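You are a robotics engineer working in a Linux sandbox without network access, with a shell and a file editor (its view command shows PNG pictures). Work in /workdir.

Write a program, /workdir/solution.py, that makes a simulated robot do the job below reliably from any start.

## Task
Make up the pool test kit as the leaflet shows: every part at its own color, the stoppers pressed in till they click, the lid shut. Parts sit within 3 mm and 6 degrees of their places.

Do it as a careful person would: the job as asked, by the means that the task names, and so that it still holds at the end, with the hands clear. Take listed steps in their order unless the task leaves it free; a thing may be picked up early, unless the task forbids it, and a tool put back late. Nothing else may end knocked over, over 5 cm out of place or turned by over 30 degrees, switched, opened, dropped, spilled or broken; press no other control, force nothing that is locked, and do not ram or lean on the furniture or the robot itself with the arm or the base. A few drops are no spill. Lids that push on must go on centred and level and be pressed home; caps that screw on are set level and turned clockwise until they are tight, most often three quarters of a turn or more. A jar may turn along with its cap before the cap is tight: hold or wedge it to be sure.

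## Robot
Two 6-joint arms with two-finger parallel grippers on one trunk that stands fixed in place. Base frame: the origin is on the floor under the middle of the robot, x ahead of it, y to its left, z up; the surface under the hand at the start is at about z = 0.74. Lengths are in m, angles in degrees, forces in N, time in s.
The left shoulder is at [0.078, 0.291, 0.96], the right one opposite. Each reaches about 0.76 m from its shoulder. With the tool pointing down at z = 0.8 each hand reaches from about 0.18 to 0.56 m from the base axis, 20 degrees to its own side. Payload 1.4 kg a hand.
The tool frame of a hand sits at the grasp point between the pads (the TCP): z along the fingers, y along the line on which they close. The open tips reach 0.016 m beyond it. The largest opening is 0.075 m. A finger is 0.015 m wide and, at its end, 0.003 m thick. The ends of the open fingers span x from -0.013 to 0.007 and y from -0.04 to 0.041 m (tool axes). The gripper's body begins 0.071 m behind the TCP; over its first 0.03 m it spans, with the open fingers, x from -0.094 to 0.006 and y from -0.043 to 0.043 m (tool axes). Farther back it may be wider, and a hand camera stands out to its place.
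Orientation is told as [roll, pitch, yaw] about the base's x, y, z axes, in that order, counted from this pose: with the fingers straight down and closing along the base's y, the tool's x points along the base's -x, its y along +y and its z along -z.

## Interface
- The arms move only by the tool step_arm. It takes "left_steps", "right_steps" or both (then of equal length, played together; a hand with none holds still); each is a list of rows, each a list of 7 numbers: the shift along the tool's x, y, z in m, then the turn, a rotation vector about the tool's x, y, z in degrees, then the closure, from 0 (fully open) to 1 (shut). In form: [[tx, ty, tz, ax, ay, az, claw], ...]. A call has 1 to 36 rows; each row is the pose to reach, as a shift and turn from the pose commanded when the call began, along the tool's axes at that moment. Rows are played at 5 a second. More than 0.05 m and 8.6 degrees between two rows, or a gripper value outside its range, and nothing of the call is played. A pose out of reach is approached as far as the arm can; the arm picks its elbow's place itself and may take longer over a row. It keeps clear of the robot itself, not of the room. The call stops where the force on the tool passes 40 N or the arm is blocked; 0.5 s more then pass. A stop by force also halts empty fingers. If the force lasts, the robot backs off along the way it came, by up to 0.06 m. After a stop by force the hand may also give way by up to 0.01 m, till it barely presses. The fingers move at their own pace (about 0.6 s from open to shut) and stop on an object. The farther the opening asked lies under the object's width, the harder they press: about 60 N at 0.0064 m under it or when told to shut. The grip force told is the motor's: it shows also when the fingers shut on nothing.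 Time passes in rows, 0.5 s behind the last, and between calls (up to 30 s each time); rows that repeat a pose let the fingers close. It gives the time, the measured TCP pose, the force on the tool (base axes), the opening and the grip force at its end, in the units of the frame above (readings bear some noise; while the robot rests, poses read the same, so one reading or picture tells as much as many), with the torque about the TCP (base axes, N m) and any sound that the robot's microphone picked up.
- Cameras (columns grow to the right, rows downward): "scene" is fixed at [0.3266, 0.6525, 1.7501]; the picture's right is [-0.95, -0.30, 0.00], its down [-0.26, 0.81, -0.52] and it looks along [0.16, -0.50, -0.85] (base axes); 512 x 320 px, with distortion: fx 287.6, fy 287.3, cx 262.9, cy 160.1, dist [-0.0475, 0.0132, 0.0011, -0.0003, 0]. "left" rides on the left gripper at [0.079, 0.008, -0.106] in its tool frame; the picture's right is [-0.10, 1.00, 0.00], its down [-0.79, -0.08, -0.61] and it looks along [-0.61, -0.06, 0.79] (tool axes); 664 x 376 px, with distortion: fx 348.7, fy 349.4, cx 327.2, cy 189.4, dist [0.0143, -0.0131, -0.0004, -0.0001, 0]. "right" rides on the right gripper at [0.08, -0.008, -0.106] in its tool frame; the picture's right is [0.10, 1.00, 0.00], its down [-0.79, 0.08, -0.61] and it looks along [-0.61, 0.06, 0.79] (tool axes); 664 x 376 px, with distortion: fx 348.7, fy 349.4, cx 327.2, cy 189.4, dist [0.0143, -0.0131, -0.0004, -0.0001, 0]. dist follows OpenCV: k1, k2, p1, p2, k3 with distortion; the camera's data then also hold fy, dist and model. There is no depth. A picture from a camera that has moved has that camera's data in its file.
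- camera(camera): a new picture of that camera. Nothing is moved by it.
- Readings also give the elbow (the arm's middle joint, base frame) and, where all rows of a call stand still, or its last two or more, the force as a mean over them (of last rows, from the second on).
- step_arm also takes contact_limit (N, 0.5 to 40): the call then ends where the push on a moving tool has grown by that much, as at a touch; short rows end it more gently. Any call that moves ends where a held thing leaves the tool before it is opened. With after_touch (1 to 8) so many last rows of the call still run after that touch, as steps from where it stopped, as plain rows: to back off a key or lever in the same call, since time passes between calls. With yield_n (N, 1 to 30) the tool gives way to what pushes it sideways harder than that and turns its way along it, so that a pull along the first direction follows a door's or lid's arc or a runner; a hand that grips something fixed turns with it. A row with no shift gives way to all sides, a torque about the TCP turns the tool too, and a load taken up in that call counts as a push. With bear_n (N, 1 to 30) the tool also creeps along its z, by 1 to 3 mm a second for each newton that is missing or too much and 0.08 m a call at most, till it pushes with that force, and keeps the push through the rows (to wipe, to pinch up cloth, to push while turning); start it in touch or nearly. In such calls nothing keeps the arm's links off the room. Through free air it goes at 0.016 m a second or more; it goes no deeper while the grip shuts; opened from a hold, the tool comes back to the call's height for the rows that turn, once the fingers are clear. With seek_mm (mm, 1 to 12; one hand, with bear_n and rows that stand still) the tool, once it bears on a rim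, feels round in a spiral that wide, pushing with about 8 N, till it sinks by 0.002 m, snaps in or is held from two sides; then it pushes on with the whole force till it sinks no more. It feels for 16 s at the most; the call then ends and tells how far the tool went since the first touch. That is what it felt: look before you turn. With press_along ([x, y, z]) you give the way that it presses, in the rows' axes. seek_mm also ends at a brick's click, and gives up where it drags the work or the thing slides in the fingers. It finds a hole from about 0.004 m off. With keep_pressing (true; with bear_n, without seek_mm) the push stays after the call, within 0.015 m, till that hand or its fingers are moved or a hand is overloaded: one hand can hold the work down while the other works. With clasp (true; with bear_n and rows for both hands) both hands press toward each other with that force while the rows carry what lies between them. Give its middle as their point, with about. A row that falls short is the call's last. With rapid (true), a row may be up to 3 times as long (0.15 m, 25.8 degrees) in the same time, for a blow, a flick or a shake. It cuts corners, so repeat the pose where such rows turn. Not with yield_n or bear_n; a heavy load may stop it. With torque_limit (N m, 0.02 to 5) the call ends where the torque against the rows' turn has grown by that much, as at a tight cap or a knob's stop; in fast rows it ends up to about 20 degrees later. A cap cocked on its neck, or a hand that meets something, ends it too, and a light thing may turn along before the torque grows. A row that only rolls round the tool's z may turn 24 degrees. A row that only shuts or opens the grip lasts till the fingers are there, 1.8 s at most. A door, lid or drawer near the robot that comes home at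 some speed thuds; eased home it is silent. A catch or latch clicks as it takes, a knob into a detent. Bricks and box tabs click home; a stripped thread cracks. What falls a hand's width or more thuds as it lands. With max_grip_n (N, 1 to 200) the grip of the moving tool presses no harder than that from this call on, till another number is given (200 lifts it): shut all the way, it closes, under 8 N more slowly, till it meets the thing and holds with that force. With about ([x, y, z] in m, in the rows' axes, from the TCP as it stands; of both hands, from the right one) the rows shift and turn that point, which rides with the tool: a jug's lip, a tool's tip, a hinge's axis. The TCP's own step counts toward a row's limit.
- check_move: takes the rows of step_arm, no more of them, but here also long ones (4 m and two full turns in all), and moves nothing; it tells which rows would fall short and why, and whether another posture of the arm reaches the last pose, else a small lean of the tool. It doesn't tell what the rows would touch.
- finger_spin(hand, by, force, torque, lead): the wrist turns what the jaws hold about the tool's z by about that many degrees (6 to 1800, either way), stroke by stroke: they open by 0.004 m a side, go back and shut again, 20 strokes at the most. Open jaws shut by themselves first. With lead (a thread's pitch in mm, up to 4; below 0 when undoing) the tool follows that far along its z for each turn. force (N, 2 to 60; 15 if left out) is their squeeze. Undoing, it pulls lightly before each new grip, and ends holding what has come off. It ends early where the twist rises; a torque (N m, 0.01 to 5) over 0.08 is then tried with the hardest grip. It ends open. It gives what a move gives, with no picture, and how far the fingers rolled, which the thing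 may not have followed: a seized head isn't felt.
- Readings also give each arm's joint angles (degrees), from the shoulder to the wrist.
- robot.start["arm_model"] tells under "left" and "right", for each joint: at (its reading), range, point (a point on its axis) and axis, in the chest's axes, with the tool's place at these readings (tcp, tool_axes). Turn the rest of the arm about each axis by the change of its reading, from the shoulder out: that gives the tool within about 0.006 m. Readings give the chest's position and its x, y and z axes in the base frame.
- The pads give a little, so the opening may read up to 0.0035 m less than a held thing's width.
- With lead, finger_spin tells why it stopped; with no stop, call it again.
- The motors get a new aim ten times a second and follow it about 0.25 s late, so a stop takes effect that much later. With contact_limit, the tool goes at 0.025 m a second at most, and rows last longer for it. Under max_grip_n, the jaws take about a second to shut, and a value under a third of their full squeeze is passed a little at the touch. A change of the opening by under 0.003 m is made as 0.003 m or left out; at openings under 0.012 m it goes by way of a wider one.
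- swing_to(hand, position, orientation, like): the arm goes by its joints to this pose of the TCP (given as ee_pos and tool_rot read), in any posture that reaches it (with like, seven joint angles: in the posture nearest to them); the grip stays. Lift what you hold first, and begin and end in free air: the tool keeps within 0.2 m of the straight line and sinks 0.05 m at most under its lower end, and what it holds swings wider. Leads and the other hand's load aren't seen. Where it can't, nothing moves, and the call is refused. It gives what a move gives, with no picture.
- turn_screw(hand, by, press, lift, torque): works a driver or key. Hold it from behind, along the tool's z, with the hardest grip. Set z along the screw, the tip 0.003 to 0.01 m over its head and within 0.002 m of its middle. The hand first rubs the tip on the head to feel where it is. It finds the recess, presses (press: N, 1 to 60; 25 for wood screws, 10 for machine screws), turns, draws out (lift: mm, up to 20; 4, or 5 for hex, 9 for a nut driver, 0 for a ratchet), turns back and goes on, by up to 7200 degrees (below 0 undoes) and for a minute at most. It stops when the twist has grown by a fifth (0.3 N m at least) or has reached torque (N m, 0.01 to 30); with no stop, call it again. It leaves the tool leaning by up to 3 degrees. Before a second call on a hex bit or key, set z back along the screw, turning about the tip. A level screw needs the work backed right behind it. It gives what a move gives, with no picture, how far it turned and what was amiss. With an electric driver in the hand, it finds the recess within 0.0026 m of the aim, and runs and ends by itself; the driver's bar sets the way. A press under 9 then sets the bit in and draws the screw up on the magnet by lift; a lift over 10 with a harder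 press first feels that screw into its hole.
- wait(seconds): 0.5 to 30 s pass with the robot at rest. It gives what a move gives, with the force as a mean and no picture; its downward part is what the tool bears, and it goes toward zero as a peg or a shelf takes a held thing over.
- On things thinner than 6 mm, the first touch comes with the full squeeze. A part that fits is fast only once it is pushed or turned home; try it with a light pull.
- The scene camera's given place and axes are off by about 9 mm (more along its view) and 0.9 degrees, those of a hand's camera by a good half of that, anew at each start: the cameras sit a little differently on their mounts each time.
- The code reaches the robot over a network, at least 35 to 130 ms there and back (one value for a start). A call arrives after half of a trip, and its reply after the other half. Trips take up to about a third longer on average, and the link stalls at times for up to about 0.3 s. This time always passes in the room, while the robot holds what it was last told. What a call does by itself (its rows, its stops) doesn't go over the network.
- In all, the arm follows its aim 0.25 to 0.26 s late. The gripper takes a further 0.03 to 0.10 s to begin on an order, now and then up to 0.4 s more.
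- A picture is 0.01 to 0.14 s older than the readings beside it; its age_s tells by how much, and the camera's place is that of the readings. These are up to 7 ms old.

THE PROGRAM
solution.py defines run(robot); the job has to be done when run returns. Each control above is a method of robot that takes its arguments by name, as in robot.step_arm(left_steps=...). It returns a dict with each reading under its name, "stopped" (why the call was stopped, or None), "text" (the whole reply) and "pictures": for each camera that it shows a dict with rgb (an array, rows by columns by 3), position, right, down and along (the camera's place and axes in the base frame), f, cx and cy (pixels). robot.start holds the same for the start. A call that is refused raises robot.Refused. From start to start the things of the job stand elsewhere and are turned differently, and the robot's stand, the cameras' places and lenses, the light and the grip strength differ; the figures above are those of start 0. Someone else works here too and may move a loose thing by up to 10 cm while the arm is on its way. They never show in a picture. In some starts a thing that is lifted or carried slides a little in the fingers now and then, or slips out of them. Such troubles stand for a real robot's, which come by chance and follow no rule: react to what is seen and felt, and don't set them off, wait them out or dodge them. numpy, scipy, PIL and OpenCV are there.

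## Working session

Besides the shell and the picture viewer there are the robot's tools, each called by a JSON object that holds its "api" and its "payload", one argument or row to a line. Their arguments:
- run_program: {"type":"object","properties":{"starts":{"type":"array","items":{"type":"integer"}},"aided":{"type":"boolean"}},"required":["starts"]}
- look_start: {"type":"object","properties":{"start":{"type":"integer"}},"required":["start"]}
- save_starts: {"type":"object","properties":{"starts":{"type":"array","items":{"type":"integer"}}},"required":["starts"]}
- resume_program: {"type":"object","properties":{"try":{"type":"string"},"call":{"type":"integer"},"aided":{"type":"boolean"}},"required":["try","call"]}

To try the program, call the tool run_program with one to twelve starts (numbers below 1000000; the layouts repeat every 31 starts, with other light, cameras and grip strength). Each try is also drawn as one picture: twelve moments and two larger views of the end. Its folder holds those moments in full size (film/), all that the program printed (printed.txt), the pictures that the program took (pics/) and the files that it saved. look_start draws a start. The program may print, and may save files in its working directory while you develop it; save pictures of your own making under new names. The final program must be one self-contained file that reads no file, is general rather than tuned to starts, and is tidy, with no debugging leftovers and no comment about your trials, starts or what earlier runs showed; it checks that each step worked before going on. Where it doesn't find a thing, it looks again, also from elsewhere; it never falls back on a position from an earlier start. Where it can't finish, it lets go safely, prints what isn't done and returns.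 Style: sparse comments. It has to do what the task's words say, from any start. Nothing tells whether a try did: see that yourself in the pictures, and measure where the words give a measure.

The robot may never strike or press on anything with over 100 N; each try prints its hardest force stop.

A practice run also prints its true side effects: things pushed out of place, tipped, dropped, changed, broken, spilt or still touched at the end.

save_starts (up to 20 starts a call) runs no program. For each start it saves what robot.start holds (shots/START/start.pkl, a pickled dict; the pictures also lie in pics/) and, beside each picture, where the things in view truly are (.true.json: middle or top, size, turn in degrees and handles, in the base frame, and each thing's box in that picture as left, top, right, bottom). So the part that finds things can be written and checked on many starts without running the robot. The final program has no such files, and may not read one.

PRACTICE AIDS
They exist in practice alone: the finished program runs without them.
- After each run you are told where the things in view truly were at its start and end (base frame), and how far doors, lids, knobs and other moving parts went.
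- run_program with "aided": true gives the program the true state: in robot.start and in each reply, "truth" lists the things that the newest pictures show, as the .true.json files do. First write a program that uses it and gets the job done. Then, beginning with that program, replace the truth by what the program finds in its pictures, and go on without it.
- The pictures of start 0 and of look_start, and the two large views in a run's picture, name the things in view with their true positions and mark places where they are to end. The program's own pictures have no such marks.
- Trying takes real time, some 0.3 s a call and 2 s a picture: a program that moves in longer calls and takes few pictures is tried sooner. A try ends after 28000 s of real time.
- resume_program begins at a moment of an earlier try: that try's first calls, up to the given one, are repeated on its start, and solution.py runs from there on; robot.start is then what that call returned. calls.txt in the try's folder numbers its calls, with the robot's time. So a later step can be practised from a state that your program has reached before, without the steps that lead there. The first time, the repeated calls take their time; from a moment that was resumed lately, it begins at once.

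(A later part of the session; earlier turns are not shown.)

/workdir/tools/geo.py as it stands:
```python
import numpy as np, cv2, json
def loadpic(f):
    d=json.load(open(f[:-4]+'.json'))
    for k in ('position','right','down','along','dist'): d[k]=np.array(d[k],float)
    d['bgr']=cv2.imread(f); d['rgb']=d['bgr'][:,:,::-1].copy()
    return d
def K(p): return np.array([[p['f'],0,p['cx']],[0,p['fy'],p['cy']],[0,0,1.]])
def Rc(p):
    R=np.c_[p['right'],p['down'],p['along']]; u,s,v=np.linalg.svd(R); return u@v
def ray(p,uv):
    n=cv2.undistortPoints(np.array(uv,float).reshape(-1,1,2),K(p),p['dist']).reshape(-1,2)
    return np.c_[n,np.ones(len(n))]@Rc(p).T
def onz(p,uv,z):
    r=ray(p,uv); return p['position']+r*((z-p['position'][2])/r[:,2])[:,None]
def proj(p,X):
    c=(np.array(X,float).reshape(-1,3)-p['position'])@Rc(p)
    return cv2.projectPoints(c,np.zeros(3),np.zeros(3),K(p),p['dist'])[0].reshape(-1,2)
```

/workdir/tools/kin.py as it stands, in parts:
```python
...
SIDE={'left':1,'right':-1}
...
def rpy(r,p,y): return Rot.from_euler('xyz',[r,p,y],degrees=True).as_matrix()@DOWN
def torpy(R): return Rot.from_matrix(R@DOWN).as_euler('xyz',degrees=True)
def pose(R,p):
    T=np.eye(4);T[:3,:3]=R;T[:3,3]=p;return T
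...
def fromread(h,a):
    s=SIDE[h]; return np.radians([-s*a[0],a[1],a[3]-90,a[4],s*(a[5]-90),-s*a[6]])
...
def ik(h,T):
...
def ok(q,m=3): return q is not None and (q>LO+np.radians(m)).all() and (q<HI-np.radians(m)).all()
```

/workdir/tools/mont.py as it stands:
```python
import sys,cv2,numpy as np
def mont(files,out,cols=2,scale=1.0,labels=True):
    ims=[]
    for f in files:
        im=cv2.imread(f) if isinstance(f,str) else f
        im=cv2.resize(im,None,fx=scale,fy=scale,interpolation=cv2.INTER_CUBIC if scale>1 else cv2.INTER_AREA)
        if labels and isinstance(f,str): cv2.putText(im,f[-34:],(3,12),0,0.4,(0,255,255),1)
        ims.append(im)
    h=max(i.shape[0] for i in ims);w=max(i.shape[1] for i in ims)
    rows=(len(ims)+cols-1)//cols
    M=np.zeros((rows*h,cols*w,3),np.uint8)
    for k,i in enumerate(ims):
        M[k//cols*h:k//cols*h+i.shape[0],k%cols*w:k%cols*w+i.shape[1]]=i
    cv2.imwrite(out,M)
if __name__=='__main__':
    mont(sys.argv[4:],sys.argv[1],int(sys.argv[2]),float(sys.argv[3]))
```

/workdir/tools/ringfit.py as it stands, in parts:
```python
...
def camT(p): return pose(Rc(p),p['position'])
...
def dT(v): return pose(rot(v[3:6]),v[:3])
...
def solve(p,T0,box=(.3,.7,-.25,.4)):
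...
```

```bash
cd /workdir; python3 - <<'E'
import re
s=open('tools/ringfit.py').read()
s=re.sub(r"RC=np.array\(.*","RC=np.array([[-2,-119],[-2,-69],[0,-23],[0,23],[0,69],[0,115],[49,-119],[49,-69],[52,-23],[52,23],[52,69],[52,115]])/1000",s,1)
s=re.sub(r"RO=np.array\(.*","RO=np.array([.0103,.01865]+[.01935]*4+[.02435,.02435]+[.01935]*4)",s,1)
open('tools/ringfit.py','w').write(s)
E
cat > tools/armfit.py <<'E'
from ringfit import *
def load(f):
    out=[]
    for l in pickle.load(open(f,'rb')):
        r=solve(l['pic'],camT(l['pic']))
        if r is None: continue
        l['T'],l['e'],l['res']=r
        if np.median(abs(r[2]))<.3 and len(r[2])>100: out.append(l)
    return out
def prep(D,h):
    D=[l for l in D if l['h']==h]
    Xs=[inv(fk(h,fromread(h,l['r'][h+'_joint angles'])))@camT(l['pic']) for l in D]
    X=pose(Rot.from_matrix([x[:3,:3] for x in Xs]).mean().as_matrix(),np.mean([x[:3,3] for x in Xs],0))
    for l in D: l['q']=ik(h,camT(l['pic'])@inv(X))
    return D,X,np.std([x[:3,3] for x in Xs],0)
MASS=[(1,1.47,[.08,0,.13]),(2,.98,[.2,0,.32]),(3,.47,[.39,0,.35]),(4,.4,[.43,0,.324]),(5,.6,[.48,0,.32])]
def grav(h,q):
    T,L=fk(h,q,True);t=np.zeros(6)
    for j in range(6):
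        a=L[j][:3,:3]@AX[j];p=L[j][:3,:3]@PT[j]+L[j][:3,3]
        for k,m,c in MASS:
            if k>=j: t[j]+=a@np.cross(L[k][:3,:3]@c+L[k][:3,3]-p,[0,0,-9.81*m])
    return t
def lg(T): return np.r_[T[:3,3],Rot.from_matrix(T[:3,:3]).as_rotvec()]
E
cat > tools/t1.py <<'E'
from armfit import *
D=load('/workdir/runs/004_start0/log.pkl');pickle.dump(D,open('/workdir/v/fit0.pkl','wb'))
print(len(D),np.median([np.median(abs(l['res'])) for l in D]))
for h in ('left','right'):
    d,X,sd=prep(D,h);print(h,sd)
    G=np.array([grav(h,l['q']) for l in d]);print('grav',G.mean(0),G.std(0))
    for name,free in (('cam only',[]),('offs',range(13,19)),('offs+grav',range(13,25)),('offs+gain',list(range(13,19))+list(range(25,31))),('offs+grav+scale',list(range(12,25)))):
        idx=list(range(12))+list(free)
        def res(y):
            x=np.zeros(31);x[idx]=y
            C=pose(rot(x[3:6]),x[:3]+[.49,.12,.77]);R=[]
            for l,g in zip(d,G):
                Tm=l['T'].copy();Tm[:3,3]*=1+x[12]
                R.append(lg(inv(C@Tm@inv(X))@fk(h,l['q']+x[13:19]+x[19:25]*g+x[25:31]*l['q'])@X@dT(x[6:12])@inv(X))*[1e3,1e3,1e3,200,200,200])
            return np.r_[np.ravel(R),y*3]
        s=least_squares(res,np.zeros(len(idx)));R=s.fun[:6*len(d)].reshape(-1,6)/[1,1,1,3.49,3.49,3.49];x=np.zeros(31);x[idx]=s.x
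        print(name,'rms',R.std(0).round(2),'\n   case',(x[:3]+[.49,.12,.77]),np.degrees(x[3:6]).round(1),'cam',(x[6:9]*1e3).round(1),np.degrees(x[9:12]).round(1),'s',x[12].round(4),'off',np.degrees(x[13:19]).round(1),'k',np.degrees(x[19:25]).round(2),x[25:].round(3))
E
cd tools; python3 t1.py
```

```text
44 0.07454193372554443
left [0.0005 0.0003 0.0003]
grav [ 0.      8.0146  5.3864  0.558  -0.0204 -0.0006] [0.     2.0697 0.1856 0.1982 0.126  0.0022]
cam only rms [0.55 0.64 0.33 0.13 0.08 0.13] 
   case [0.4926 0.1257 0.7685] [-0.2  0.1 -0.1] cam [ 2.4 -1.9 -9.7] [-0.3 -0.2  0.6] s 0.0 off [0. 0. 0. 0. 0. 0.] k [0. 0. 0. 0. 0. 0.] [0. 0. 0. 0. 0. 0.]
offs rms [0.44 0.57 0.32 0.09 0.07 0.11] 
   case [0.4906 0.1259 0.7608] [ 0.   0.8 -0.2] cam [ 1.5 -1.9 -9.4] [-0.1  0.   0.4] s 0.0 off [ 0.   0.7  0.4 -0.5 -0.2  0.3] k [0. 0. 0. 0. 0. 0.] [0. 0. 0. 0. 0. 0.]
offs+grav rms [0.44 0.56 0.28 0.06 0.04 0.1 ] 
   case [0.4898 0.1261 0.7591] [ 0.1  0.9 -0.1] cam [ 1.5 -3.1 -8.3] [-0.3  0.   0.4] s 0.0 off [-0.   0.5 -0.1 -0.5 -0.2  0.3] k [-0.    0.02  0.09  0.3   0.98  5.67] [0. 0. 0. 0. 0. 0.]
offs+gain rms [0.44 0.57 0.28 0.06 0.05 0.1 ] 
   case [0.4896 0.1262 0.7607] [ 0.1  0.8 -0.2] cam [ 1.5 -2.6 -8.7] [-0.2  0.   0.4] s 0.0 off [ 0.   0.5  0.3  0.1 -0.2  0.3] k [0. 0. 0. 0. 0. 0.] [ 0.002  0.003 -0.001 -0.005 -0.006 -0.   ]
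offs+grav+scale rms [0.44 0.57 0.27 0.06 0.04 0.1 ] 
   case [0.4897 0.1261 0.7591] [ 0.   0.9 -0.1] cam [ 1.5 -3.1 -8.2] [-0.3  0.   0.4] s -0.0005 off [-0.   0.5 -0.  -0.5 -0.2  0.3] k [-0.    0.02  0.08  0.31  1.    5.81] [0. 0. 0. 0. 0. 0.]
right [0.0003 0.0005 0.0003]
grav [0.     9.2229 5.5196 0.7089 0.0148 0.0002] [0.     1.6389 0.2219 0.2114 0.1269 0.0027]
cam only rms [1.57 1.59 1.88 0.53 0.47 0.39] 
   case [0.4936 0.1419 0.779 ] [ 2.4 -1.3  0.4] cam [-6.5 -2.9  2.6] [ 0.1  1.  -1.9] s 0.0 off [0. 0. 0. 0. 0. 0.] k [0. 0. 0. 0. 0. 0.] [0. 0. 0. 0. 0. 0.]
offs rms [0.36 0.79 0.44 0.12 0.04 0.13] 
   case [0.4827 0.1265 0.7696] [ 0.3  0.9 -0.2] cam [-4.6  3.5 -2.3] [-0.   0.6 -0.6] s 0.0 off [-0.1  1.2 -0.5  2.7 -0.8 -0.8] k [0. 0. 0. 0. 0. 0.] [0. 0. 0. 0. 0. 0.]
offs+grav rms [0.38 0.78 0.41 0.06 0.05 0.1 ] 
   case [0.4817 0.1254 0.7628] [ 0.   1.2 -0.2] cam [-4.5  1.6 -0.4] [-0.2  0.5 -0.6] s 0.0 off [-0.1  1.4 -1.3  2.7 -0.8 -0.8] k [ 0.    0.02  0.15  0.31  1.65 -4.72] [0. 0. 0. 0. 0. 0.]
offs+gain rms [0.36 0.8  0.43 0.06 0.05 0.09] 
   case [0.4808 0.1253 0.7656] [ 0.1  1.2 -0.2] cam [-4.6  2.  -0.8] [-0.2  0.5 -0.6] s 0.0 off [-0.2  1.2 -0.5  3.4 -0.8 -0.8] k [0. 0. 0. 0. 0. 0.] [ 0.003  0.002 -0.001 -0.006 -0.012  0.   ]
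offs+grav+scale rms [0.39 0.77 0.41 0.06 0.05 0.1 ] 
   case [0.4817 0.1255 0.7628] [ 0.   1.2 -0.2] cam [-4.5  1.6 -0.5] [-0.2  0.5 -0.6] s 0.0003 off [-0.1  1.4 -1.3  2.7 -0.8 -0.8] k [-0.    0.02  0.15  0.31  1.65 -4.77] [0. 0. 0. 0. 0. 0.]<stdin>:3: DeprecationWarning: 'count' is passed as positional argument
<stdin>:4: DeprecationWarning: 'count' is passed as positional argument
```

```bash
cd /workdir
cat > solution.py <<'E'
import sys; sys.path.insert(0,'/workdir/tools')
from kin import *
import pickle
def run(robot):
    log=[]
    def swing(h,T):
        try: robot.swing_to(hand=h,position=T[:3,3].tolist(),orientation=torpy(T[:3,:3]).tolist()); return True
        except robot.Refused as e: print('refused',h,T[:3,3],e)
    def snap(h,tag):
        r=robot.wait(seconds=0.5)
        p=robot.camera(camera=h)['pictures'][h]
        log.append(dict(h=h,tag=tag,r={k:v for k,v in r.items() if k!='pictures'},pic=p))
    def look(h,tag,P,yaw,pitch,d,up=18):
        R=rpy(0,pitch,yaw);a=np.radians(37.6-up)
        T=pose(R,np.array(P)-R@(np.array([.079,0,-.106])+d*np.array([-np.sin(a),0,np.cos(a)])))
        print(tag,T[:3,3].round(3),ok(ik(h,T)))
        if ok(ik(h,T)) and swing(h,T): snap(h,tag)
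    def claw(h,c): robot.step_arm(**{h+'_steps':[[0,0,0,0,0,0,c]]*4})
    for h in ('left','right'):
        swing(h,pose(rpy(0,-70,0),[.5,.3*SIDE[h],1.15]))
        for c in (.25,.5,.75,1,0):
            claw(h,c);snap(h,'fing')
    swing('right',pose(rpy(0,-90,90),[.40,-.02,1.13]))
    P=[.40,-.08,1.15]
    look('left','grip',P,-90,-52,.33,10)
    look('left','grip',P,-60,-52,.33,10)
    swing('left',pose(rpy(0,-30,0),[.35,.35,1.1]))
    for o in ((0,-90,0),(0,0,0),(0,0,90),(0,-90,45)):
        z=1.2 if o[1] else .98
        if swing('right',pose(rpy(*o),[.45 if o[1] else .33,-.2,z])):
            look('left','grip',[.4 if o[1] else .33,-.2,z+(.03 if o[1] else .07)],-90,-65,.36,14)
    swing('left',pose(rpy(0,-30,0),[.35,.35,1.05]))
    swing('right',pose(rpy(0,-20,0),[.35,-.3,1.0]))
    h='left'
    look(h,'bottle',[.336,.347,.78],0,-30,.2,14)
    look(h,'bottle',[.336,.347,.78],0,-50,.17,10)
    swing('left',pose(rpy(0,-30,0),[.4,.35,.98]))
    look(h,'lid',[.58,.24,.85],-60,-50,.25,5)
    look(h,'lid',[.6,.24,.87],-80,-35,.25,0)
    look(h,'lid',[.58,.2,.9],-20,-40,.3,10)
    swing('left',pose(rpy(0,-30,0),[.35,.35,1.05]))
    h='right'
    look(h,'brown',[.438,-.341,.79],0,-40,.22,14)
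    look(h,'white',[.675,-.304,.79],0,-45,.2,14)
    swing('right',pose(rpy(0,-20,0),[.4,-.3,.95]))
    look(h,'tube',[.343,-.269,.78],10,-40,.19,14)
    look(h,'tube',[.343,-.269,.78],10,-10,.2,14)
    swing('right',pose(rpy(0,-20,0),[.35,-.2,.95]))
    look(h,'stopper',[.389,-.051,.75],30,-45,.2,18)
    look(h,'stopper',[.37,-.1,.75],10,-60,.2,18)
    swing('right',pose(rpy(0,-20,0),[.35,-.2,.95]))
    look(h,'rack',[.505,-.119,.79],-20,-45,.22,14)
    look(h,'rack',[.505,-.119,.79],30,-20,.22,14)
    swing('right',pose(rpy(0,-30,0),[.55,-.2,.95]))
    look(h,'block',[.691,-.116,.79],10,-45,.2,14)
    look(h,'block',[.691,-.116,.80],30,-35,.2,18)
    look(h,'lid',[.6,-.04,.87],60,-40,.25,0)
    pickle.dump(log,open('log.pkl','wb'))
E
```

```text
(no output)
```

{"api": "run_program", "payload": {
  "starts": [0]
}}

```text
start 0: the program ran to its end; ended at 77 s after 90 calls; force stops 0; side effects: none; picture: runs/005_start0/film.png
truly, at the start (base frame, m): green reagent bottle middle [0.336, 0.347, 0.782], turned 141.0 degrees; red reagent bottle middle [0.437, 0.454, 0.782], turned -66.0 degrees; purple reagent bottle middle [0.326, 0.143, 0.782], turned 30.0 degrees; yellow reagent bottle middle [0.492, 0.375, 0.782], turned 167.0 degrees; black reagent bottle middle [0.593, 0.447, 0.782], turned -20.0 degrees; blue reagent bottle middle [0.448, 0.316, 0.782], turned 129.0 degrees; pink reagent bottle middle [0.429, 0.523, 0.782], turned 13.0 degrees; orange reagent bottle middle [0.607, 0.551, 0.782], turned -2.0 degrees; large brown reagent bottle middle [0.438, -0.341, 0.788], turned 107.0 degrees; large white reagent bottle middle [0.675, -0.304, 0.788], turned -121.0 degrees; twin comparator block middle [0.691, -0.116, 0.78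], turned -106.0 degrees; red color slide middle [0.505, -0.119, 0.79], turned -114.0 degrees; yellow color slide middle [0.526, -0.074, 0.79], turned -114.0 degrees; sample tube middle [0.343, -0.269, 0.778], turned 119.0 degrees; stirrer middle [0.486, -0.166, 0.792], turned -114.0 degrees; red stopper middle [0.389, -0.051, 0.751], turned 92.0 degrees
truly, at the end (base frame, m): green reagent bottle middle [0.336, 0.347, 0.782], turned 141.0 degrees; red reagent bottle middle [0.437, 0.454, 0.782], turned -66.0 degrees; purple reagent bottle middle [0.326, 0.143, 0.782], turned 30.0 degrees; yellow reagent bottle middle [0.492, 0.375, 0.782], turned 167.0 degrees; black reagent bottle middle [0.593, 0.447, 0.782], turned -20.0 degrees; blue reagent bottle middle [0.448, 0.316, 0.782], turned 129.0 degrees; pink reagent bottle middle [0.429, 0.523, 0.782], turned 13.0 degrees; orange reagent bottle middle [0.607, 0.551, 0.782], turned -2.0 degrees; large brown reagent bottle middle [0.438, -0.341, 0.788], turned 107.0 degrees; large white reagent bottle middle [0.675, -0.304, 0.788], turned -121.0 degrees; twin comparator block middle [0.691, -0.116, 0.78], turned -106.0 degrees; red color slide middle [0.505, -0.119, 0.79], turned -114.0 degrees; yellow color slide middle [0.526, -0.074, 0.79], turned -114.0 degrees; sample tube middle [0.343, -0.269, 0.778], turned 119.0 degrees; stirrer middle [0.486, -0.166, 0.792], turned -114.0 degrees; red stopper middle [0.389, -0.051, 0.751], turned 92.0 degrees
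truly, parts that move: test kit lid turns from 0 (shut) to 110 (open) degrees: 110 at the start, 110 to 110 on the way, 110 at the end
solution.py:23: UserWarning: Gimbal lock detected. Setting third angle to zero since it is not possible to uniquely determine all angles.
  swing('right',pose(rpy(0,-90,90),[.40,-.02,1.13]))
grip [0.4   0.112 1.207] False
grip [0.304 0.087 1.207] True
solution.py:30: UserWarning: Gimbal lock detected. Setting third angle to zero since it is not possible to uniquely determine all angles.
  if swing('right',pose(rpy(*o),[.45 if o[1] else .33,-.2,z])):
grip [0.4   0.03  1.266] False
grip [0.33  0.03  1.086] True
grip [0.33  0.03  1.086] True
grip [0.4   0.03  1.266] False
bottle [0.296 0.347 0.846] True
bottle [0.302 0.347 0.809] False
lid [0.522 0.34  0.875] True
lid [0.58  0.351 0.903] False
lid [0.44  0.251 0.984] True
brown [ 0.37  -0.341  0.857] True
white [ 0.62  -0.304  0.844] True
tube [ 0.302 -0.276  0.834] True
refused right [ 0.30209873 -0.276212    0.83406019] it found no way there; nothing moved
tube [ 0.329 -0.272  0.856] True
stopper [ 0.346 -0.076  0.817] True
stopper [ 0.306 -0.111  0.802] True
refused right [ 0.30557821 -0.1113593   0.80151984] it found no way there; nothing moved
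rack [ 0.435 -0.094  0.851] True
rack [ 0.469 -0.14   0.877] True
block [ 0.636 -0.126  0.844] True
block [ 0.659 -0.135  0.874] False
lid [ 0.542 -0.14   0.893] True
```

```bash
cd /workdir; python3 - <<'E'
import sys; sys.path.insert(0,'tools')
from mont import *
import pickle
log=pickle.load(open('runs/005_start0/log.pkl','rb'))
ims=[]
for i,l in enumerate(log):
    print(i,l['tag'],l['r'][l['h']+'_finger_gap'],end='; ')
    im=l['pic']['rgb'][:,:,::-1].copy();cv2.putText(im,str(i),(5,25),0,1,(0,255,255),2);ims.append(im)
mont([ims[i] for i in (4,0,1,2,3,8)]+ims[10:],'v/a.png',4,0.65)
E
```

```text
0 fing 0.056; 1 fing 0.038; 2 fing 0.019; 3 fing 0.0; 4 fing 0.0748; 5 fing 0.056; 6 fing 0.038; 7 fing 0.019; 8 fing 0.0; 9 fing 0.0748; 10 grip 0.0748; 11 grip 0.0748; 12 grip 0.0748; 13 bottle 0.0748; 14 lid 0.0748; 15 lid 0.0748; 16 brown 0.0748; 17 white 0.0748; 18 tube 0.0748; 19 stopper 0.0748; 20 rack 0.0748; 21 rack 0.0748; 22 block 0.0748; 23 lid 0.0748; 
```

View /workdir/v/a.png

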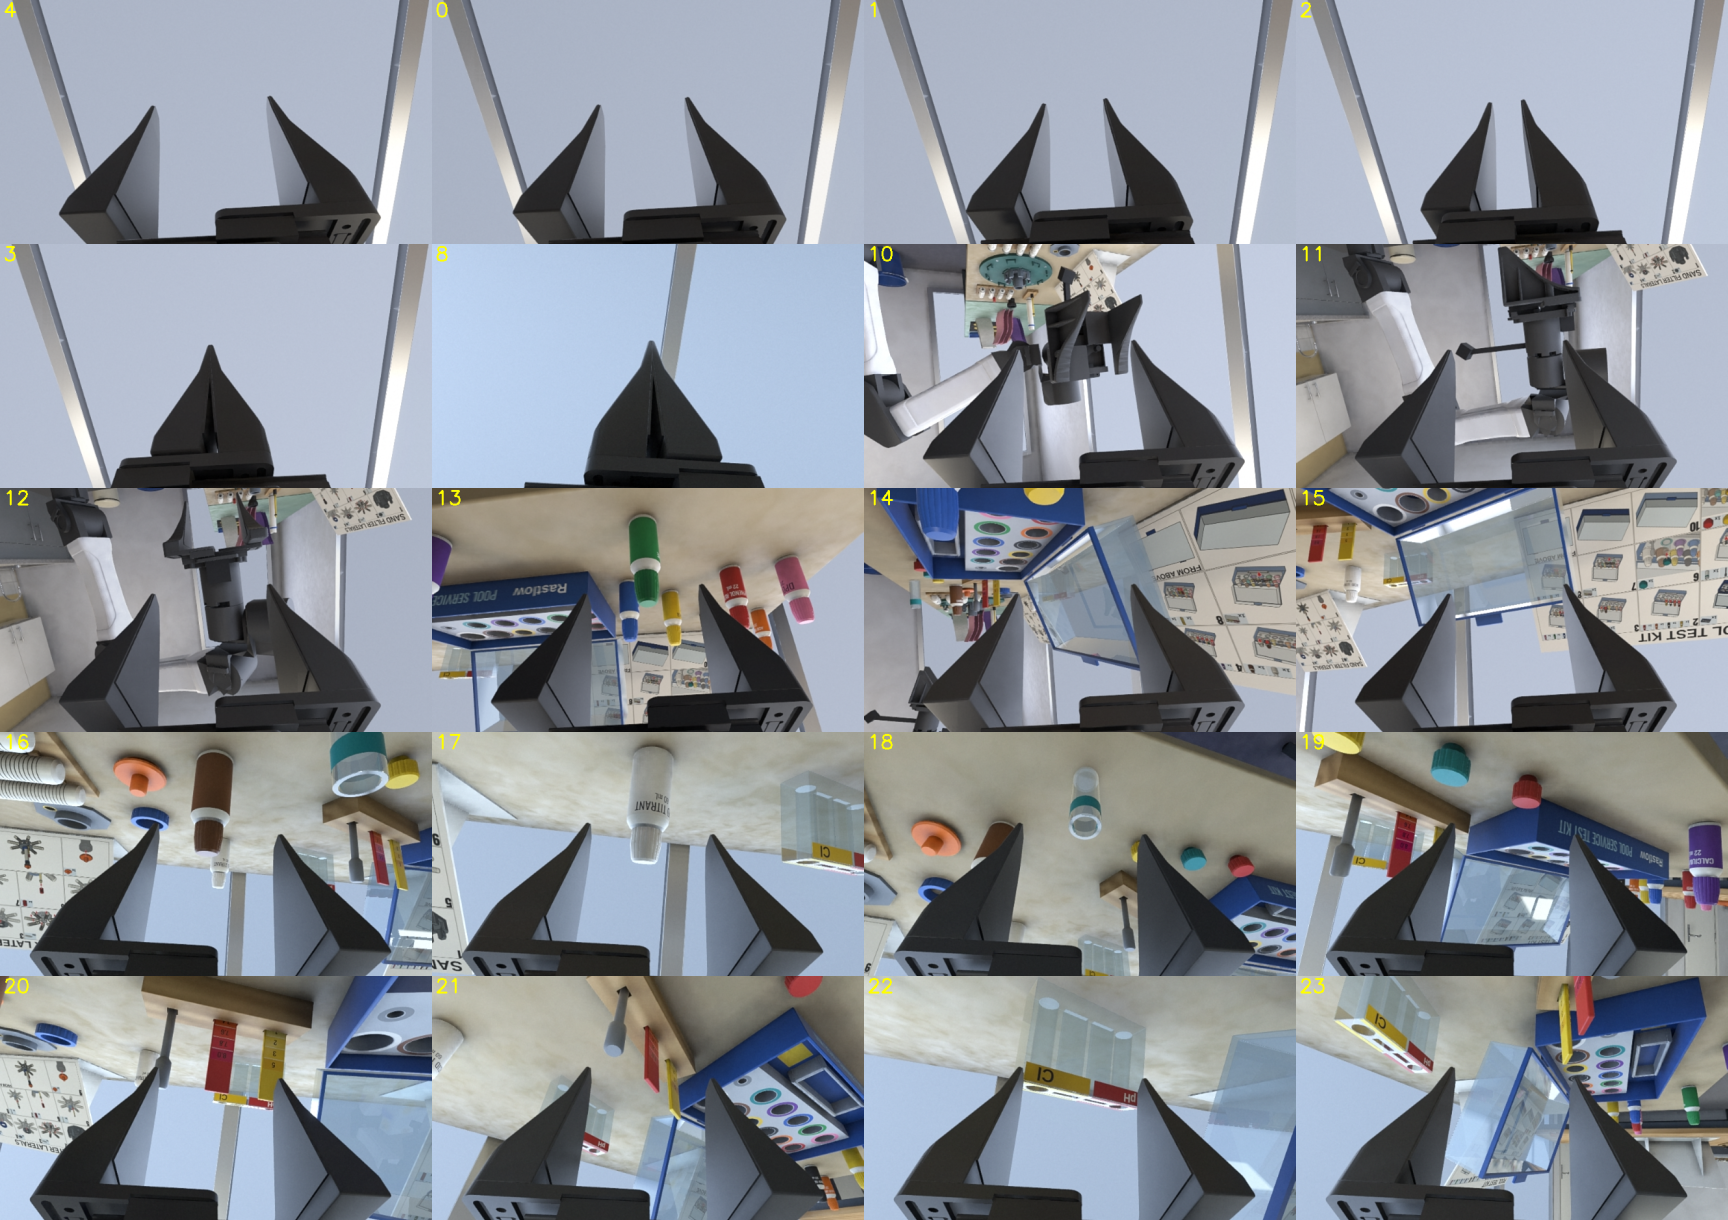

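```bash
cd /workdir; cat > tools/t2.py <<'E'
from armfit import *
D=pickle.load(open('/workdir/v/fit0.pkl','rb'))
P={h:prep(D,h) for h in SIDE}
for h in SIDE:
    d=P[h][0]
    for i,l in enumerate(d):
        l['g']=grav(h,l['q']);l['s']=np.sign(l['q']-d[i-1]['q']) if i else np.zeros(6)
        l['c']=ik(h,l['cmd'])-l['q']
def model(x,h,q,g,s):
    y=x[22:34] if h=='left' else x[34:46]
    return fk(h,q+y[:6]+x[4:10]*g+x[10:16]*s+x[16:22]*np.tanh(g/.03)),P[h][1]@dT(y[6:])
def run(name,idx,zfix=None):
    def res(y):
        x=np.zeros(46);x[idx]=y
        C=pose(rot([0,0,x[3]]),x[:3]+[.49,.12,.77]);R=[]
        for l in D:
            F,X=model(x,l['h'],l['q'],l['g'],l['s'])
            e=lg(F@X@inv(P[l['h']][1])@inv(C@l['T']@inv(P[l['h']][1])));t=(C@l['T']@inv(P[l['h']][1]))[:3,3];e[:3]+=np.cross(e[3:],t)
            R.append(e*[1e3,1e3,1e3,200,200,200])
        return np.r_[np.ravel(R),y*10]
    s=least_squares(res,np.zeros(len(idx)));R=s.fun[:6*len(D)].reshape(-1,6)/[1,1,1,3.49,3.49,3.49];x=np.zeros(46);x[idx]=s.x
    sd=np.zeros(46);sd[idx]=np.sqrt(np.diag(np.linalg.inv(s.jac.T@s.jac)))*.3
    dg=np.degrees
    print(name,'rms',R.std(0).round(2),'case',x[:3]+[.49,.12,.77],dg(x[3]).round(2),sd[:3]*1e3,'\n k',dg(x[4:10]).round(3),'back',dg(x[10:16]).round(2),'tanh',dg(x[16:22]).round(2))
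    for o in (22,34): print(' off',dg(x[o:o+6]).round(2),'cam',(x[o+6:o+9]*1e3).round(1),dg(x[o+9:o+12]).round(2))
    return x,R
base=[0,1,2,3]+list(range(22,46))
run('grav',base+[5,6,7,8])
x,R=run('grav+back',base+[5,6,7,8]+list(range(10,16)))
x,R=run('grav+back+tanh',base+[5,6,7,8]+list(range(10,16))+[19,20])
x,R=run('use',base+[5,6,7,8,10,14,15,20])
pickle.dump((x,{h:P[h][1] for h in SIDE}),open('/workdir/v/cal0.pkl','wb'))
E
cd tools; python3 t2.py; cd ..; python3 - <<'E'
import sys; sys.path.insert(0,'tools')
from mont import *
import pickle
log=pickle.load(open('runs/005_start0/log.pkl','rb'))
f=lambda i,a,b,c,d:np.uint8(255*(log[i]['pic']['rgb'][a:b,c:d,::-1]/255.)**.6)
mont([f(10,20,270,220,460),f(11,0,250,220,460),f(12,0,250,220,460)],'v/a.png',3,2.5)
E
```

```text
grav rms [0.62 0.79 0.79 0.15 0.06 0.13] case [0.4904 0.1215 0.7684] -0.71 [0.2638 0.3188 0.6619] 
 k [ 0.     0.045 -0.025  0.451  0.598  0.   ] back [0. 0. 0. 0. 0. 0.] tanh [0. 0. 0. 0. 0. 0.]
 off [-0.72 -0.44  0.18 -0.12  0.09  0.28] cam [ 1.3 -2.2 -9.2] [-0.4   0.11  0.44]
 off [-0.56  0.57 -0.44  2.41 -1.34 -0.97] cam [-3.9  0.2 -0. ] [-0.28  0.45 -0.84]
grav+back rms [0.63 0.78 0.77 0.14 0.07 0.12] case [0.4907 0.1216 0.7685] -0.7 [0.2974 0.3239 0.7001] 
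 k [ 0.     0.046 -0.072  0.458  0.637  0.   ] back [-0.   -0.01  0.03  0.01  0.02 -0.05] tanh [0. 0. 0. 0. 0. 0.]
 off [-0.69 -0.42  0.36 -0.09  0.1   0.3 ] cam [ 1.3 -2.2 -9.1] [-0.4   0.1   0.44]
 off [-0.58  0.61 -0.24  2.39 -1.34 -0.98] cam [-4.   0.4 -0.1] [-0.28  0.47 -0.84]
grav+back+tanh rms [0.63 0.78 0.77 0.14 0.07 0.12] case [0.4907 0.1216 0.7686] -0.69 [0.2975 0.3248 0.7012] 
 k [ 0.     0.046 -0.072  0.458  0.431  0.   ] back [-0.01 -0.01  0.03  0.01  0.02 -0.05] tanh [0.   0.   0.   0.86 0.03 0.  ]
 off [-0.68 -0.42  0.36 -0.95  0.09  0.3 ] cam [ 1.3 -2.2 -9.1] [-0.4   0.1   0.44]
 off [-0.58  0.61 -0.24  1.54 -1.34 -0.98] cam [-4.   0.4 -0.1] [-0.28  0.47 -0.84]
use rms [0.63 0.78 0.79 0.14 0.06 0.12] case [0.4907 0.1216 0.7684] -0.7 [0.2959 0.3241 0.6635] 
 k [ 0.     0.042 -0.009  0.428  0.441  0.   ] back [-0.    0.    0.    0.    0.02 -0.05] tanh [0.   0.   0.   0.   0.03 0.  ]
 off [-0.68 -0.38  0.06 -0.11  0.09  0.3 ] cam [ 1.3 -2.2 -9.1] [-0.4   0.11  0.44]
 off [-0.58  0.64 -0.57  2.4  -1.34 -0.98] cam [-4.   0.3 -0. ] [-0.28  0.46 -0.85]
```

View /workdir/v/a.png

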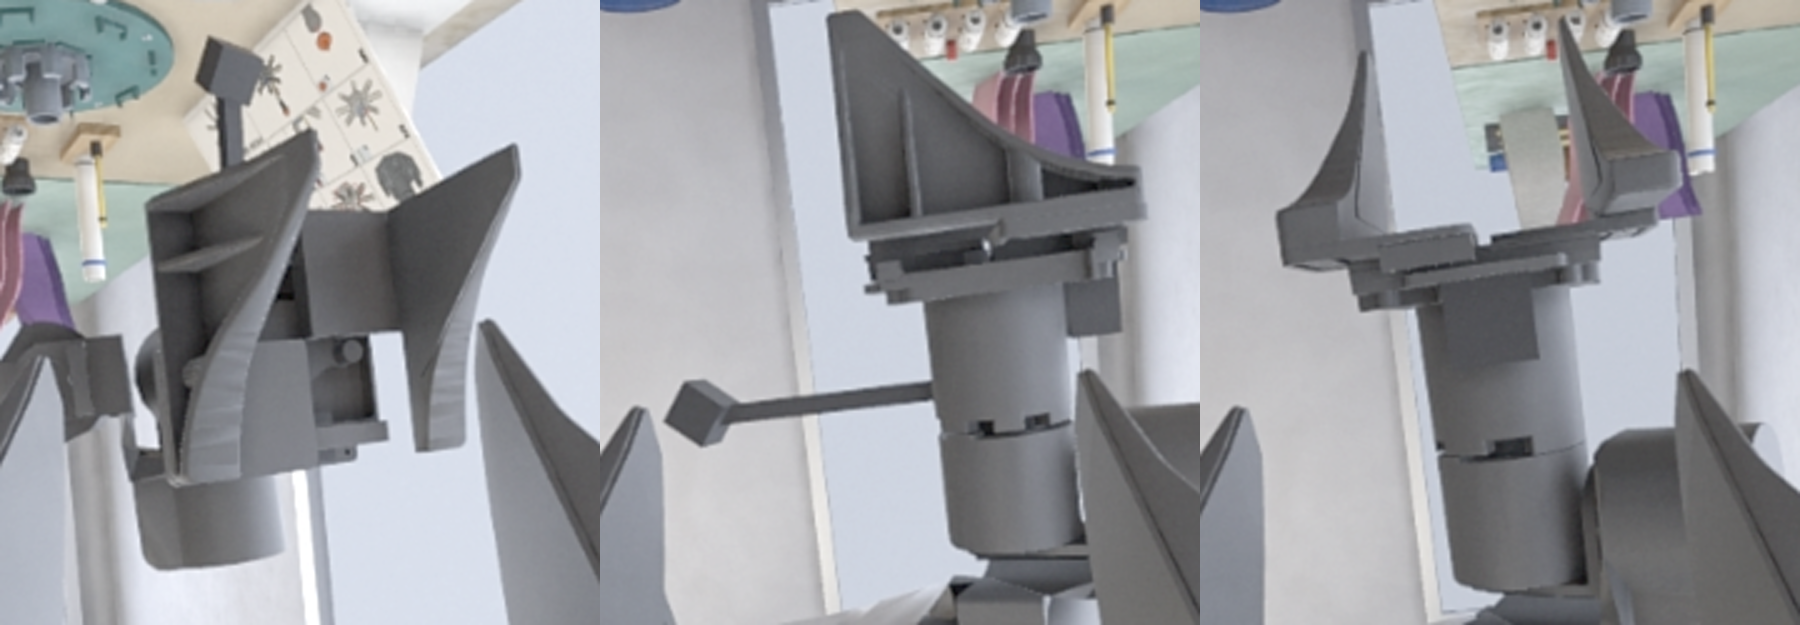

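```bash
cd /workdir; cat > tools/t3.py <<'E'
from armfit import *
import sys
D=pickle.load(open('/workdir/v/fit0.pkl','rb'))
P={h:prep(D,h) for h in SIDE}
for h in SIDE:
    d=P[h][0]
    for i,l in enumerate(d): l['g']=grav(h,l['q'])
def fk2(h,q,e,g):
    T=pose(np.eye(3),[0,.3*SIDE[h],.96])
    for j,(a,p,x) in enumerate(zip(AX,PT,q)):
        if e[j].any(): T=T@pose(np.eye(3),p)@dT(e[j])@pose(np.eye(3),-p)
        R=rot(a*x);T=T@pose(R,p-R@p)
    return T@T0
N=10+2*60
def run(name,arm,show=True):
    idx=[0,1,2,3,5,6,7,8]+[10+o+k for o in (0,60) for k in list(range(12))+arm]
    def res(y):
        x=np.zeros(N);x[idx]=y
        C=pose(rot([0,0,x[3]]),x[:3]+[.49,.12,.77]);R=[]
        for l in D:
            h=l['h'];a=x[10:70] if h=='left' else x[70:]
            F=fk2(h,l['q']+a[:6]+x[4:10]*l['g']+a[48:54]*np.sin(l['q'])+a[54:60]*np.cos(l['q']),a[12:48].reshape(6,6),l['g'])
            X=P[h][1];B=C@l['T']@inv(X)
            e=lg(F@X@dT(a[6:12])@inv(X)@inv(B));e[:3]+=np.cross(e[3:],B[:3,3])
            R.append(e*[1e3,1e3,1e3,200,200,200])
        return np.r_[np.ravel(R),y*10]
    s=least_squares(res,np.zeros(len(idx)),max_nfev=6);R=s.fun[:6*len(D)].reshape(-1,6)/[1,1,1,3.49,3.49,3.49];x=np.zeros(N);x[idx]=s.x
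    print(name,'cost %.0f'%s.cost,R.std(0).round(2),'case',x[:3]+[.49,.12,.77],np.degrees(x[4:10]).round(2),(x[10+np.array(arm,int)]*1e3).round(1),(x[70+np.array(arm,int)]*1e3).round(1))
    return R
run('none',[])
run('base rot',[15,16])
run('base pos',[12,13,14])
run('base all',[12,13,14,15,16])
run('links',[24+2,30,30+2,36])
run('j2 axis',[18+3])
run('j3 axis',[24+3,24+5])
run('j4 axis',[30+3,30+5])
run('j5 axis',[36+3,36+1])
run('j6 axis',[42+4,42+2])
run('ecc',list(range(48,60)))
run('ecc1',[48,54])
R=run('all',list(range(12,60)))
E
cd tools; time python3 t3.py | cut -c1-250 | head -12
```

```text
none cost 48 [0.62 0.79 0.79 0.15 0.06 0.13] case [0.4904 0.1215 0.7684] [ 0.    0.04 -0.03  0.45  0.6   0.  ] [] []
base rot cost 23 [0.5  0.69 0.31 0.05 0.04 0.11] case [0.4906 0.1206 0.7683] [0.   0.02 0.14 0.29 1.26 0.  ] [ -0.8 -16.1] [ -3.1 -18.1]
base pos cost 46 [0.6  0.76 0.79 0.15 0.07 0.13] case [0.4893 0.1238 0.7692] [ 0.    0.05 -0.05  0.45  0.63  0.  ] [-3.  -2.5  3.4] [ 3.5 -1.6 -2.8]
base all cost 21 [0.49 0.66 0.28 0.05 0.04 0.12] case [0.4893 0.1238 0.7692] [0.   0.02 0.12 0.29 1.28 0.  ] [ -3.4  -1.8   4.1  -1.1 -15.5] [  4.2  -1.9  -3.3  -1.9 -20. ]
links cost 47 [0.64 0.76 0.79 0.15 0.06 0.13] case [0.49   0.121  0.7693] [0.   0.04 0.   0.39 0.59 0.  ] [ 0.1 -0.3 -0.1 -1.3] [-0.2 -2.3  6.5  0.1]
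j2 axis cost 42 [0.53 0.7  0.8  0.15 0.07 0.11] case [0.4901 0.1213 0.7687] [ 0.    0.05 -0.04  0.44  0.64  0.  ] [4.5] [-12.4]
j3 axis cost 44 [0.58 0.75 0.8  0.13 0.05 0.13] case [0.4907 0.1212 0.7679] [ 0.    0.04 -0.01  0.42  0.77  0.  ] [-3.7  4.8] [ 4.5 -4.1]
j4 axis cost 47 [0.63 0.79 0.79 0.15 0.07 0.11] case [0.4905 0.1214 0.7683] [ 0.    0.04 -0.02  0.46  0.59  0.  ] [ 0.2 -1.1] [-2.6 -1.8]
j5 axis cost 46 [0.57 0.73 0.79 0.15 0.08 0.13] case [0.4901 0.1211 0.7685] [ 0.    0.05 -0.04  0.43  0.69  0.  ] [-0.5 -1.4] [-1.9  3.3]
j6 axis cost 46 [0.62 0.77 0.77 0.14 0.07 0.12] case [0.4904 0.1197 0.769 ] [ 0.    0.05 -0.06  0.44  0.32  0.  ] [-1.4  1.6] [-5. -2.]
ecc cost 40 [0.55 0.72 0.69 0.15 0.07 0.12] case [0.4907 0.1216 0.769 ] [ 0.    0.08 -0.05  0.29  0.07  0.  ] [-9.7 -9.5 -1.2 -3.3  1.3 -0.9 21.9 -7.4  5.8  0.3 -7.7  1.3] [-10.2 -19.6   2.2   8.7  -7.9  -1.3  -7.7 -22.   -4.4   9.1  23.6  -7. ]
ecc1 cost 46 [0.59 0.75 0.79 0.15 0.06 0.13] case [0.4906 0.1213 0.7683] [ 0.    0.04 -0.02  0.44  0.61  0.  ] [-9.8 20.9] [-0.2  0.8]
real	0m43.159s
user	0m48.638s
sys	0m0.177s
```

```bash
cd /workdir; cat > tools/t4.py <<'E'
exec(open('t3.py').read().split("run('none'")[0])
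R=run('base rot',[15,16])
prev=None
for l,r in zip(D,R):
    h=l['h'];c=np.degrees(ik(h,l['cmd'])-l['q']);dq=np.degrees(l['q']-prev) if prev is not None else np.zeros(6);prev=l['q']
    print(h[0],r.round(2),'dq1 %.0f cmd1 %.2f q1 %.0f'%(dq[0],c[0],np.degrees(l['q'][0])),'dq5 %.0f dq6 %.0f g5 %.2f'%(dq[4],dq[5],l['g'][4]))
E
cd tools; python3 t4.py | head -30
```

```text
base rot cost 23 [0.5  0.69 0.31 0.05 0.04 0.11] case [0.4906 0.1206 0.7683] [0.   0.02 0.14 0.29 1.26 0.  ] [ -0.8 -16.1] [ -3.1 -18.1]
l [ 0.5   0.74 -0.11 -0.   -0.05  0.15] dq1 0 cmd1 0.07 q1 -22 dq5 0 dq6 0 g5 0.19
l [-0.41 -1.09 -0.14  0.02  0.01 -0.14] dq1 -2 cmd1 0.01 q1 -24 dq5 10 dq6 -4 g5 0.10
l [-0.1  -0.84  0.47  0.12 -0.03  0.03] dq1 -5 cmd1 -0.02 q1 -29 dq5 3 dq6 -10 g5 0.07
l [ 0.37 -0.08  0.2   0.09  0.03  0.14] dq1 -16 cmd1 0.13 q1 -46 dq5 20 dq6 -28 g5 -0.12
l [-0.08 -0.68 -0.36 -0.04 -0.03 -0.18] dq1 42 cmd1 -0.01 q1 -4 dq5 -15 dq6 35 g5 0.02
l [ 0.1   0.19  0.13  0.01 -0.02  0.2 ] dq1 -22 cmd1 0.06 q1 -26 dq5 -7 dq6 -27 g5 0.11
l [ 0.1  -0.53  0.17  0.01 -0.01 -0.02] dq1 -11 cmd1 0.01 q1 -37 dq5 23 dq6 -17 g5 -0.12
l [-0.53  0.89 -0.42 -0.03  0.03  0.09] dq1 34 cmd1 0.27 q1 -3 dq5 -17 dq6 22 g5 0.03
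l [-0.28 -0.77 -0.17  0.06  0.04 -0.11] dq1 -31 cmd1 -0.23 q1 -34 dq5 30 dq6 -40 g5 -0.23
l [-0.88 -0.34 -0.01 -0.09  0.03 -0.11] dq1 -3 cmd1 -0.08 q1 -37 dq5 -14 dq6 -23 g5 -0.10
l [ 0.26  0.33 -0.27 -0.    0.03  0.03] dq1 16 cmd1 0.25 q1 -21 dq5 -8 dq6 14 g5 -0.03
l [ 0.53  0.75 -0.41  0.05 -0.01  0.17] dq1 -34 cmd1 0.42 q1 -55 dq5 18 dq6 -62 g5 -0.21
l [ 0.41  0.17 -0.24 -0.07  0.    0.01] dq1 5 cmd1 0.15 q1 -50 dq5 6 dq6 36 g5 -0.26
l [-0.82 -1.15  0.08 -0.05  0.03 -0.26] dq1 17 cmd1 -0.31 q1 -33 dq5 -14 dq6 32 g5 -0.13
l [ 0.4   0.88  0.06 -0.02 -0.05  0.07] dq1 3 cmd1 0.23 q1 -30 dq5 -0 dq6 10 g5 -0.13
l [ 0.23 -0.36  0.04  0.   -0.02 -0.13] dq1 11 cmd1 -0.13 q1 -19 dq5 -7 dq6 20 g5 -0.07
l [ 0.03  1.08 -0.2  -0.01 -0.03  0.08] dq1 22 cmd1 0.18 q1 2 dq5 -23 dq6 25 g5 0.13
l [-0.62 -0.48  0.22  0.03 -0.01 -0.13] dq1 -9 cmd1 -0.05 q1 -6 dq5 -1 dq6 5 g5 0.15
l [ 0.34  0.33  0.06  0.02 -0.05  0.1 ] dq1 -30 cmd1 -0.03 q1 -36 dq5 16 dq6 -24 g5 -0.00
l [ 0.07  0.05  0.1  -0.03  0.03 -0.01] dq1 6 cmd1 -0.05 q1 -30 dq5 -1 dq6 14 g5 0.01
l [ 0.18  0.45  0.15 -0.02  0.02  0.07] dq1 2 cmd1 0.02 q1 -28 dq5 -6 dq6 14 g5 0.06
l [ 0.21  0.29  0.14 -0.01 -0.01 -0.03] dq1 7 cmd1 -0.07 q1 -21 dq5 -2 dq6 9 g5 0.08
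r [ 0.1  -0.64  0.04 -0.03  0.09 -0.11] dq1 74 cmd1 -0.22 q1 54 dq5 -13 dq6 19 g5 0.21
r [ 0.14 -0.18  0.54 -0.06 -0.03  0.  ] dq1 -14 cmd1 -0.10 q1 40 dq5 15 dq6 -31 g5 0.06
r [ 0.76  1.07  0.14  0.1   0.04 -0.08] dq1 22 cmd1 -0.15 q1 62 dq5 -14 dq6 12 g5 0.20
r [ 0.19 -0.44  0.67 -0.03 -0.02 -0.08] dq1 -30 cmd1 -0.08 q1 32 dq5 27 dq6 -32 g5 -0.06
r [-0.85  0.83  0.42 -0.11 -0.05  0.05] dq1 15 cmd1 -0.00 q1 47 dq5 -22 dq6 5 g5 0.14
r [ 0.57 -1.07  0.24 -0.   -0.02 -0.09] dq1 -7 cmd1 -0.14 q1 40 dq5 7 dq6 -13 g5 0.07
r [-0.02  0.33  0.1  -0.09  0.04  0.15] dq1 -9 cmd1 -0.03 q1 31 dq5 4 dq6 -8 g5 0.04
```

```bash
cd /workdir
cat > tools/cal0.py <<'E'
from armfit import *
D=pickle.load(open('/workdir/v/fit0.pkl','rb'))
P={h:prep(D,h) for h in SIDE}
for l in D: l['g']=grav(l['h'],l['q'])
def tool(x,h,q,g=None):
    a=x[10:28] if h=='left' else x[28:46]
    g=grav(h,q) if g is None else g
    M=pose(np.eye(3),[0,.3*SIDE[h],.96]);S=pose(np.eye(3),[0,0,.96])
    return S@dT([0,0,x[3],x[4],x[5],0])@inv(S)@M@dT(a[12:])@inv(M)@fk(h,q+a[:6]+np.r_[0,x[6:10],0]*g)
def camX(x,h): return P[h][1]@dT((x[10:28] if h=='left' else x[28:46])[6:12])
def truecam(x,h,p):
    return tool(x,h,ik(h,camT(p)@inv(P[h][1])))@camX(x,h)
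if __name__=='__main__':
    d=np.radians
    sd=np.r_[1,1,1,.01,d(1),d(1),d(1),d(1),d(1),d(1),np.tile(np.r_[[d(2)]*6,[.005]*3,[d(.5)]*3,[.001]*3,[d(.1)]*3],2)]
    def res(x):
        C=pose(rot([0,0,x[2]]),[x[0]+.49,x[1]+.12,.769]);R=[]
        for l in D:
            h=l['h'];F=tool(x,h,l['q'],l['g']);B=C@l['T']@inv(camX(x,h))
            e=lg(F@inv(B));r=B[:3,3]-[.06,.3*SIDE[h],.96];e[:3]+=np.cross(e[3:],B[:3,3])
            j=np.r_[np.cross([0,0,1],r),0,0,1]
            S=np.diag(np.r_[[.0003]*3,[d(.05)]*3]**2)+np.outer(j,j)*d(.1)**2
            R.append(np.linalg.solve(np.linalg.cholesky(S),e))
        return np.r_[np.ravel(R),x/sd]
    s=least_squares(res,np.zeros(46),x_scale=sd);x=s.x
    print(s.cost,len(s.fun),x[:4],np.degrees(x[4:10]))
    for o in (10,28): print(np.degrees(x[o:o+6]),x[o+6:o+9]*1e3,np.degrees(x[o+9:o+12]),x[o+12:o+15]*1e3,np.degrees(x[o+15:o+18]))
    np.save('/workdir/v/x0.npy',x)
E
cd tools; python3 cal0.py; cat > t5.py <<'E'
from cal0 import *
from mont import mont
x=np.load('/workdir/v/x0.npy')
log=pickle.load(open('/workdir/runs/005_start0/log.pkl','rb'))
def plane(p,T,o,u,v,a,b,res,grid=.01,gamma=1):
    us=np.arange(*a,res);vs=np.arange(*b,res)[::-1]
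    X=np.array(o)+us[None,:,None]*np.array(u)+vs[:,None,None]*np.array(v)
    uv=pj(p,T,X.reshape(-1,3)).reshape(len(vs),len(us),2).astype(np.float32)
    im=cv2.remap(np.uint8(255*(p['rgb'][:,:,::-1]/255.)**gamma),uv,None,cv2.INTER_CUBIC);ov=im.copy()
    for g in np.arange(np.ceil(a[0]/grid),a[1]/grid):
        c=int(round((g*grid-a[0])/res));cv2.line(ov,(c,0),(c,9999),(0,255,0),1)
        if g%2==0 or grid/res>45: cv2.putText(im,'%d'%round(g*grid*1000),(c+2,12),0,.4,(0,0,255),1)
    for g in np.arange(np.ceil(b[0]/grid),b[1]/grid):
        c=int(round((vs[0]-g*grid)/res));cv2.line(ov,(0,c),(9999,c),(0,255,0),1);cv2.putText(im,'%d'%round(g*grid*1000),(2,c-2),0,.4,(0,0,255),1)
    return cv2.addWeighted(im,.75,ov,.25,0)
def cam(i): return log[i]['pic'],truecam(x,log[i]['h'],log[i]['pic'])
def side(i,P,a=.03,b=(-.015,.115),res=.0002):
    p,T=cam(i);d=np.array(P)-T[:2,3];d/=np.linalg.norm(d)
    print(i,'elev',np.degrees(np.arctan2(T[2,3]-.78,np.linalg.norm(np.array(P)-T[:2,3]))),np.linalg.norm(np.r_[P,.78]-T[:3,3]))
    return plane(p,T,[*P,.74],[d[1],-d[0],0],[0,0,1],(-a,a),b,res)
if __name__=='__main__':
    mont([side(13,[.336,.347]),side(16,[.438,-.341]),side(17,[.675,-.304]),side(18,[.343,-.269],b=(-.025,.105)),side(19,[.389,-.051]),side(20,[.486,-.166])],'/workdir/v/a.png',6,1)
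E
python3 t5.py
```

```text
113.01689428916174 310 [-0.0005  0.0004 -0.0149 -0.0007] [ 0.0052 -0.9942  0.0328  0.0779  0.3721  1.177 ]
[-0.8247  0.2957 -0.0767 -0.3446 -0.1807  0.4945] [ 0.7056 -2.2725 -8.953 ] [-0.3112  0.2289  0.1908] [-0.0106  0.3009  1.2276] [-0.049   0.1668  0.0011]
[-0.5919  0.9747 -0.5553  2.3932 -0.8254 -1.5118] [-2.8679  0.1213  0.3923] [-0.1126  0.0429 -0.0092] [ 0.0852 -0.2949 -1.2362] [-0.0799 -0.1767 -0.0046]
13 elev 35.47430672298434 0.20940099215534433
16 elev 28.6076607109694 0.2309635925344512
17 elev 23.169330099024787 0.21279524358964594
18 elev 56.218399014824094 0.2070344810617109
19 elev 17.354059087940293 0.19321283121039973
20 elev 23.59986623115494 0.22202021780047174
```

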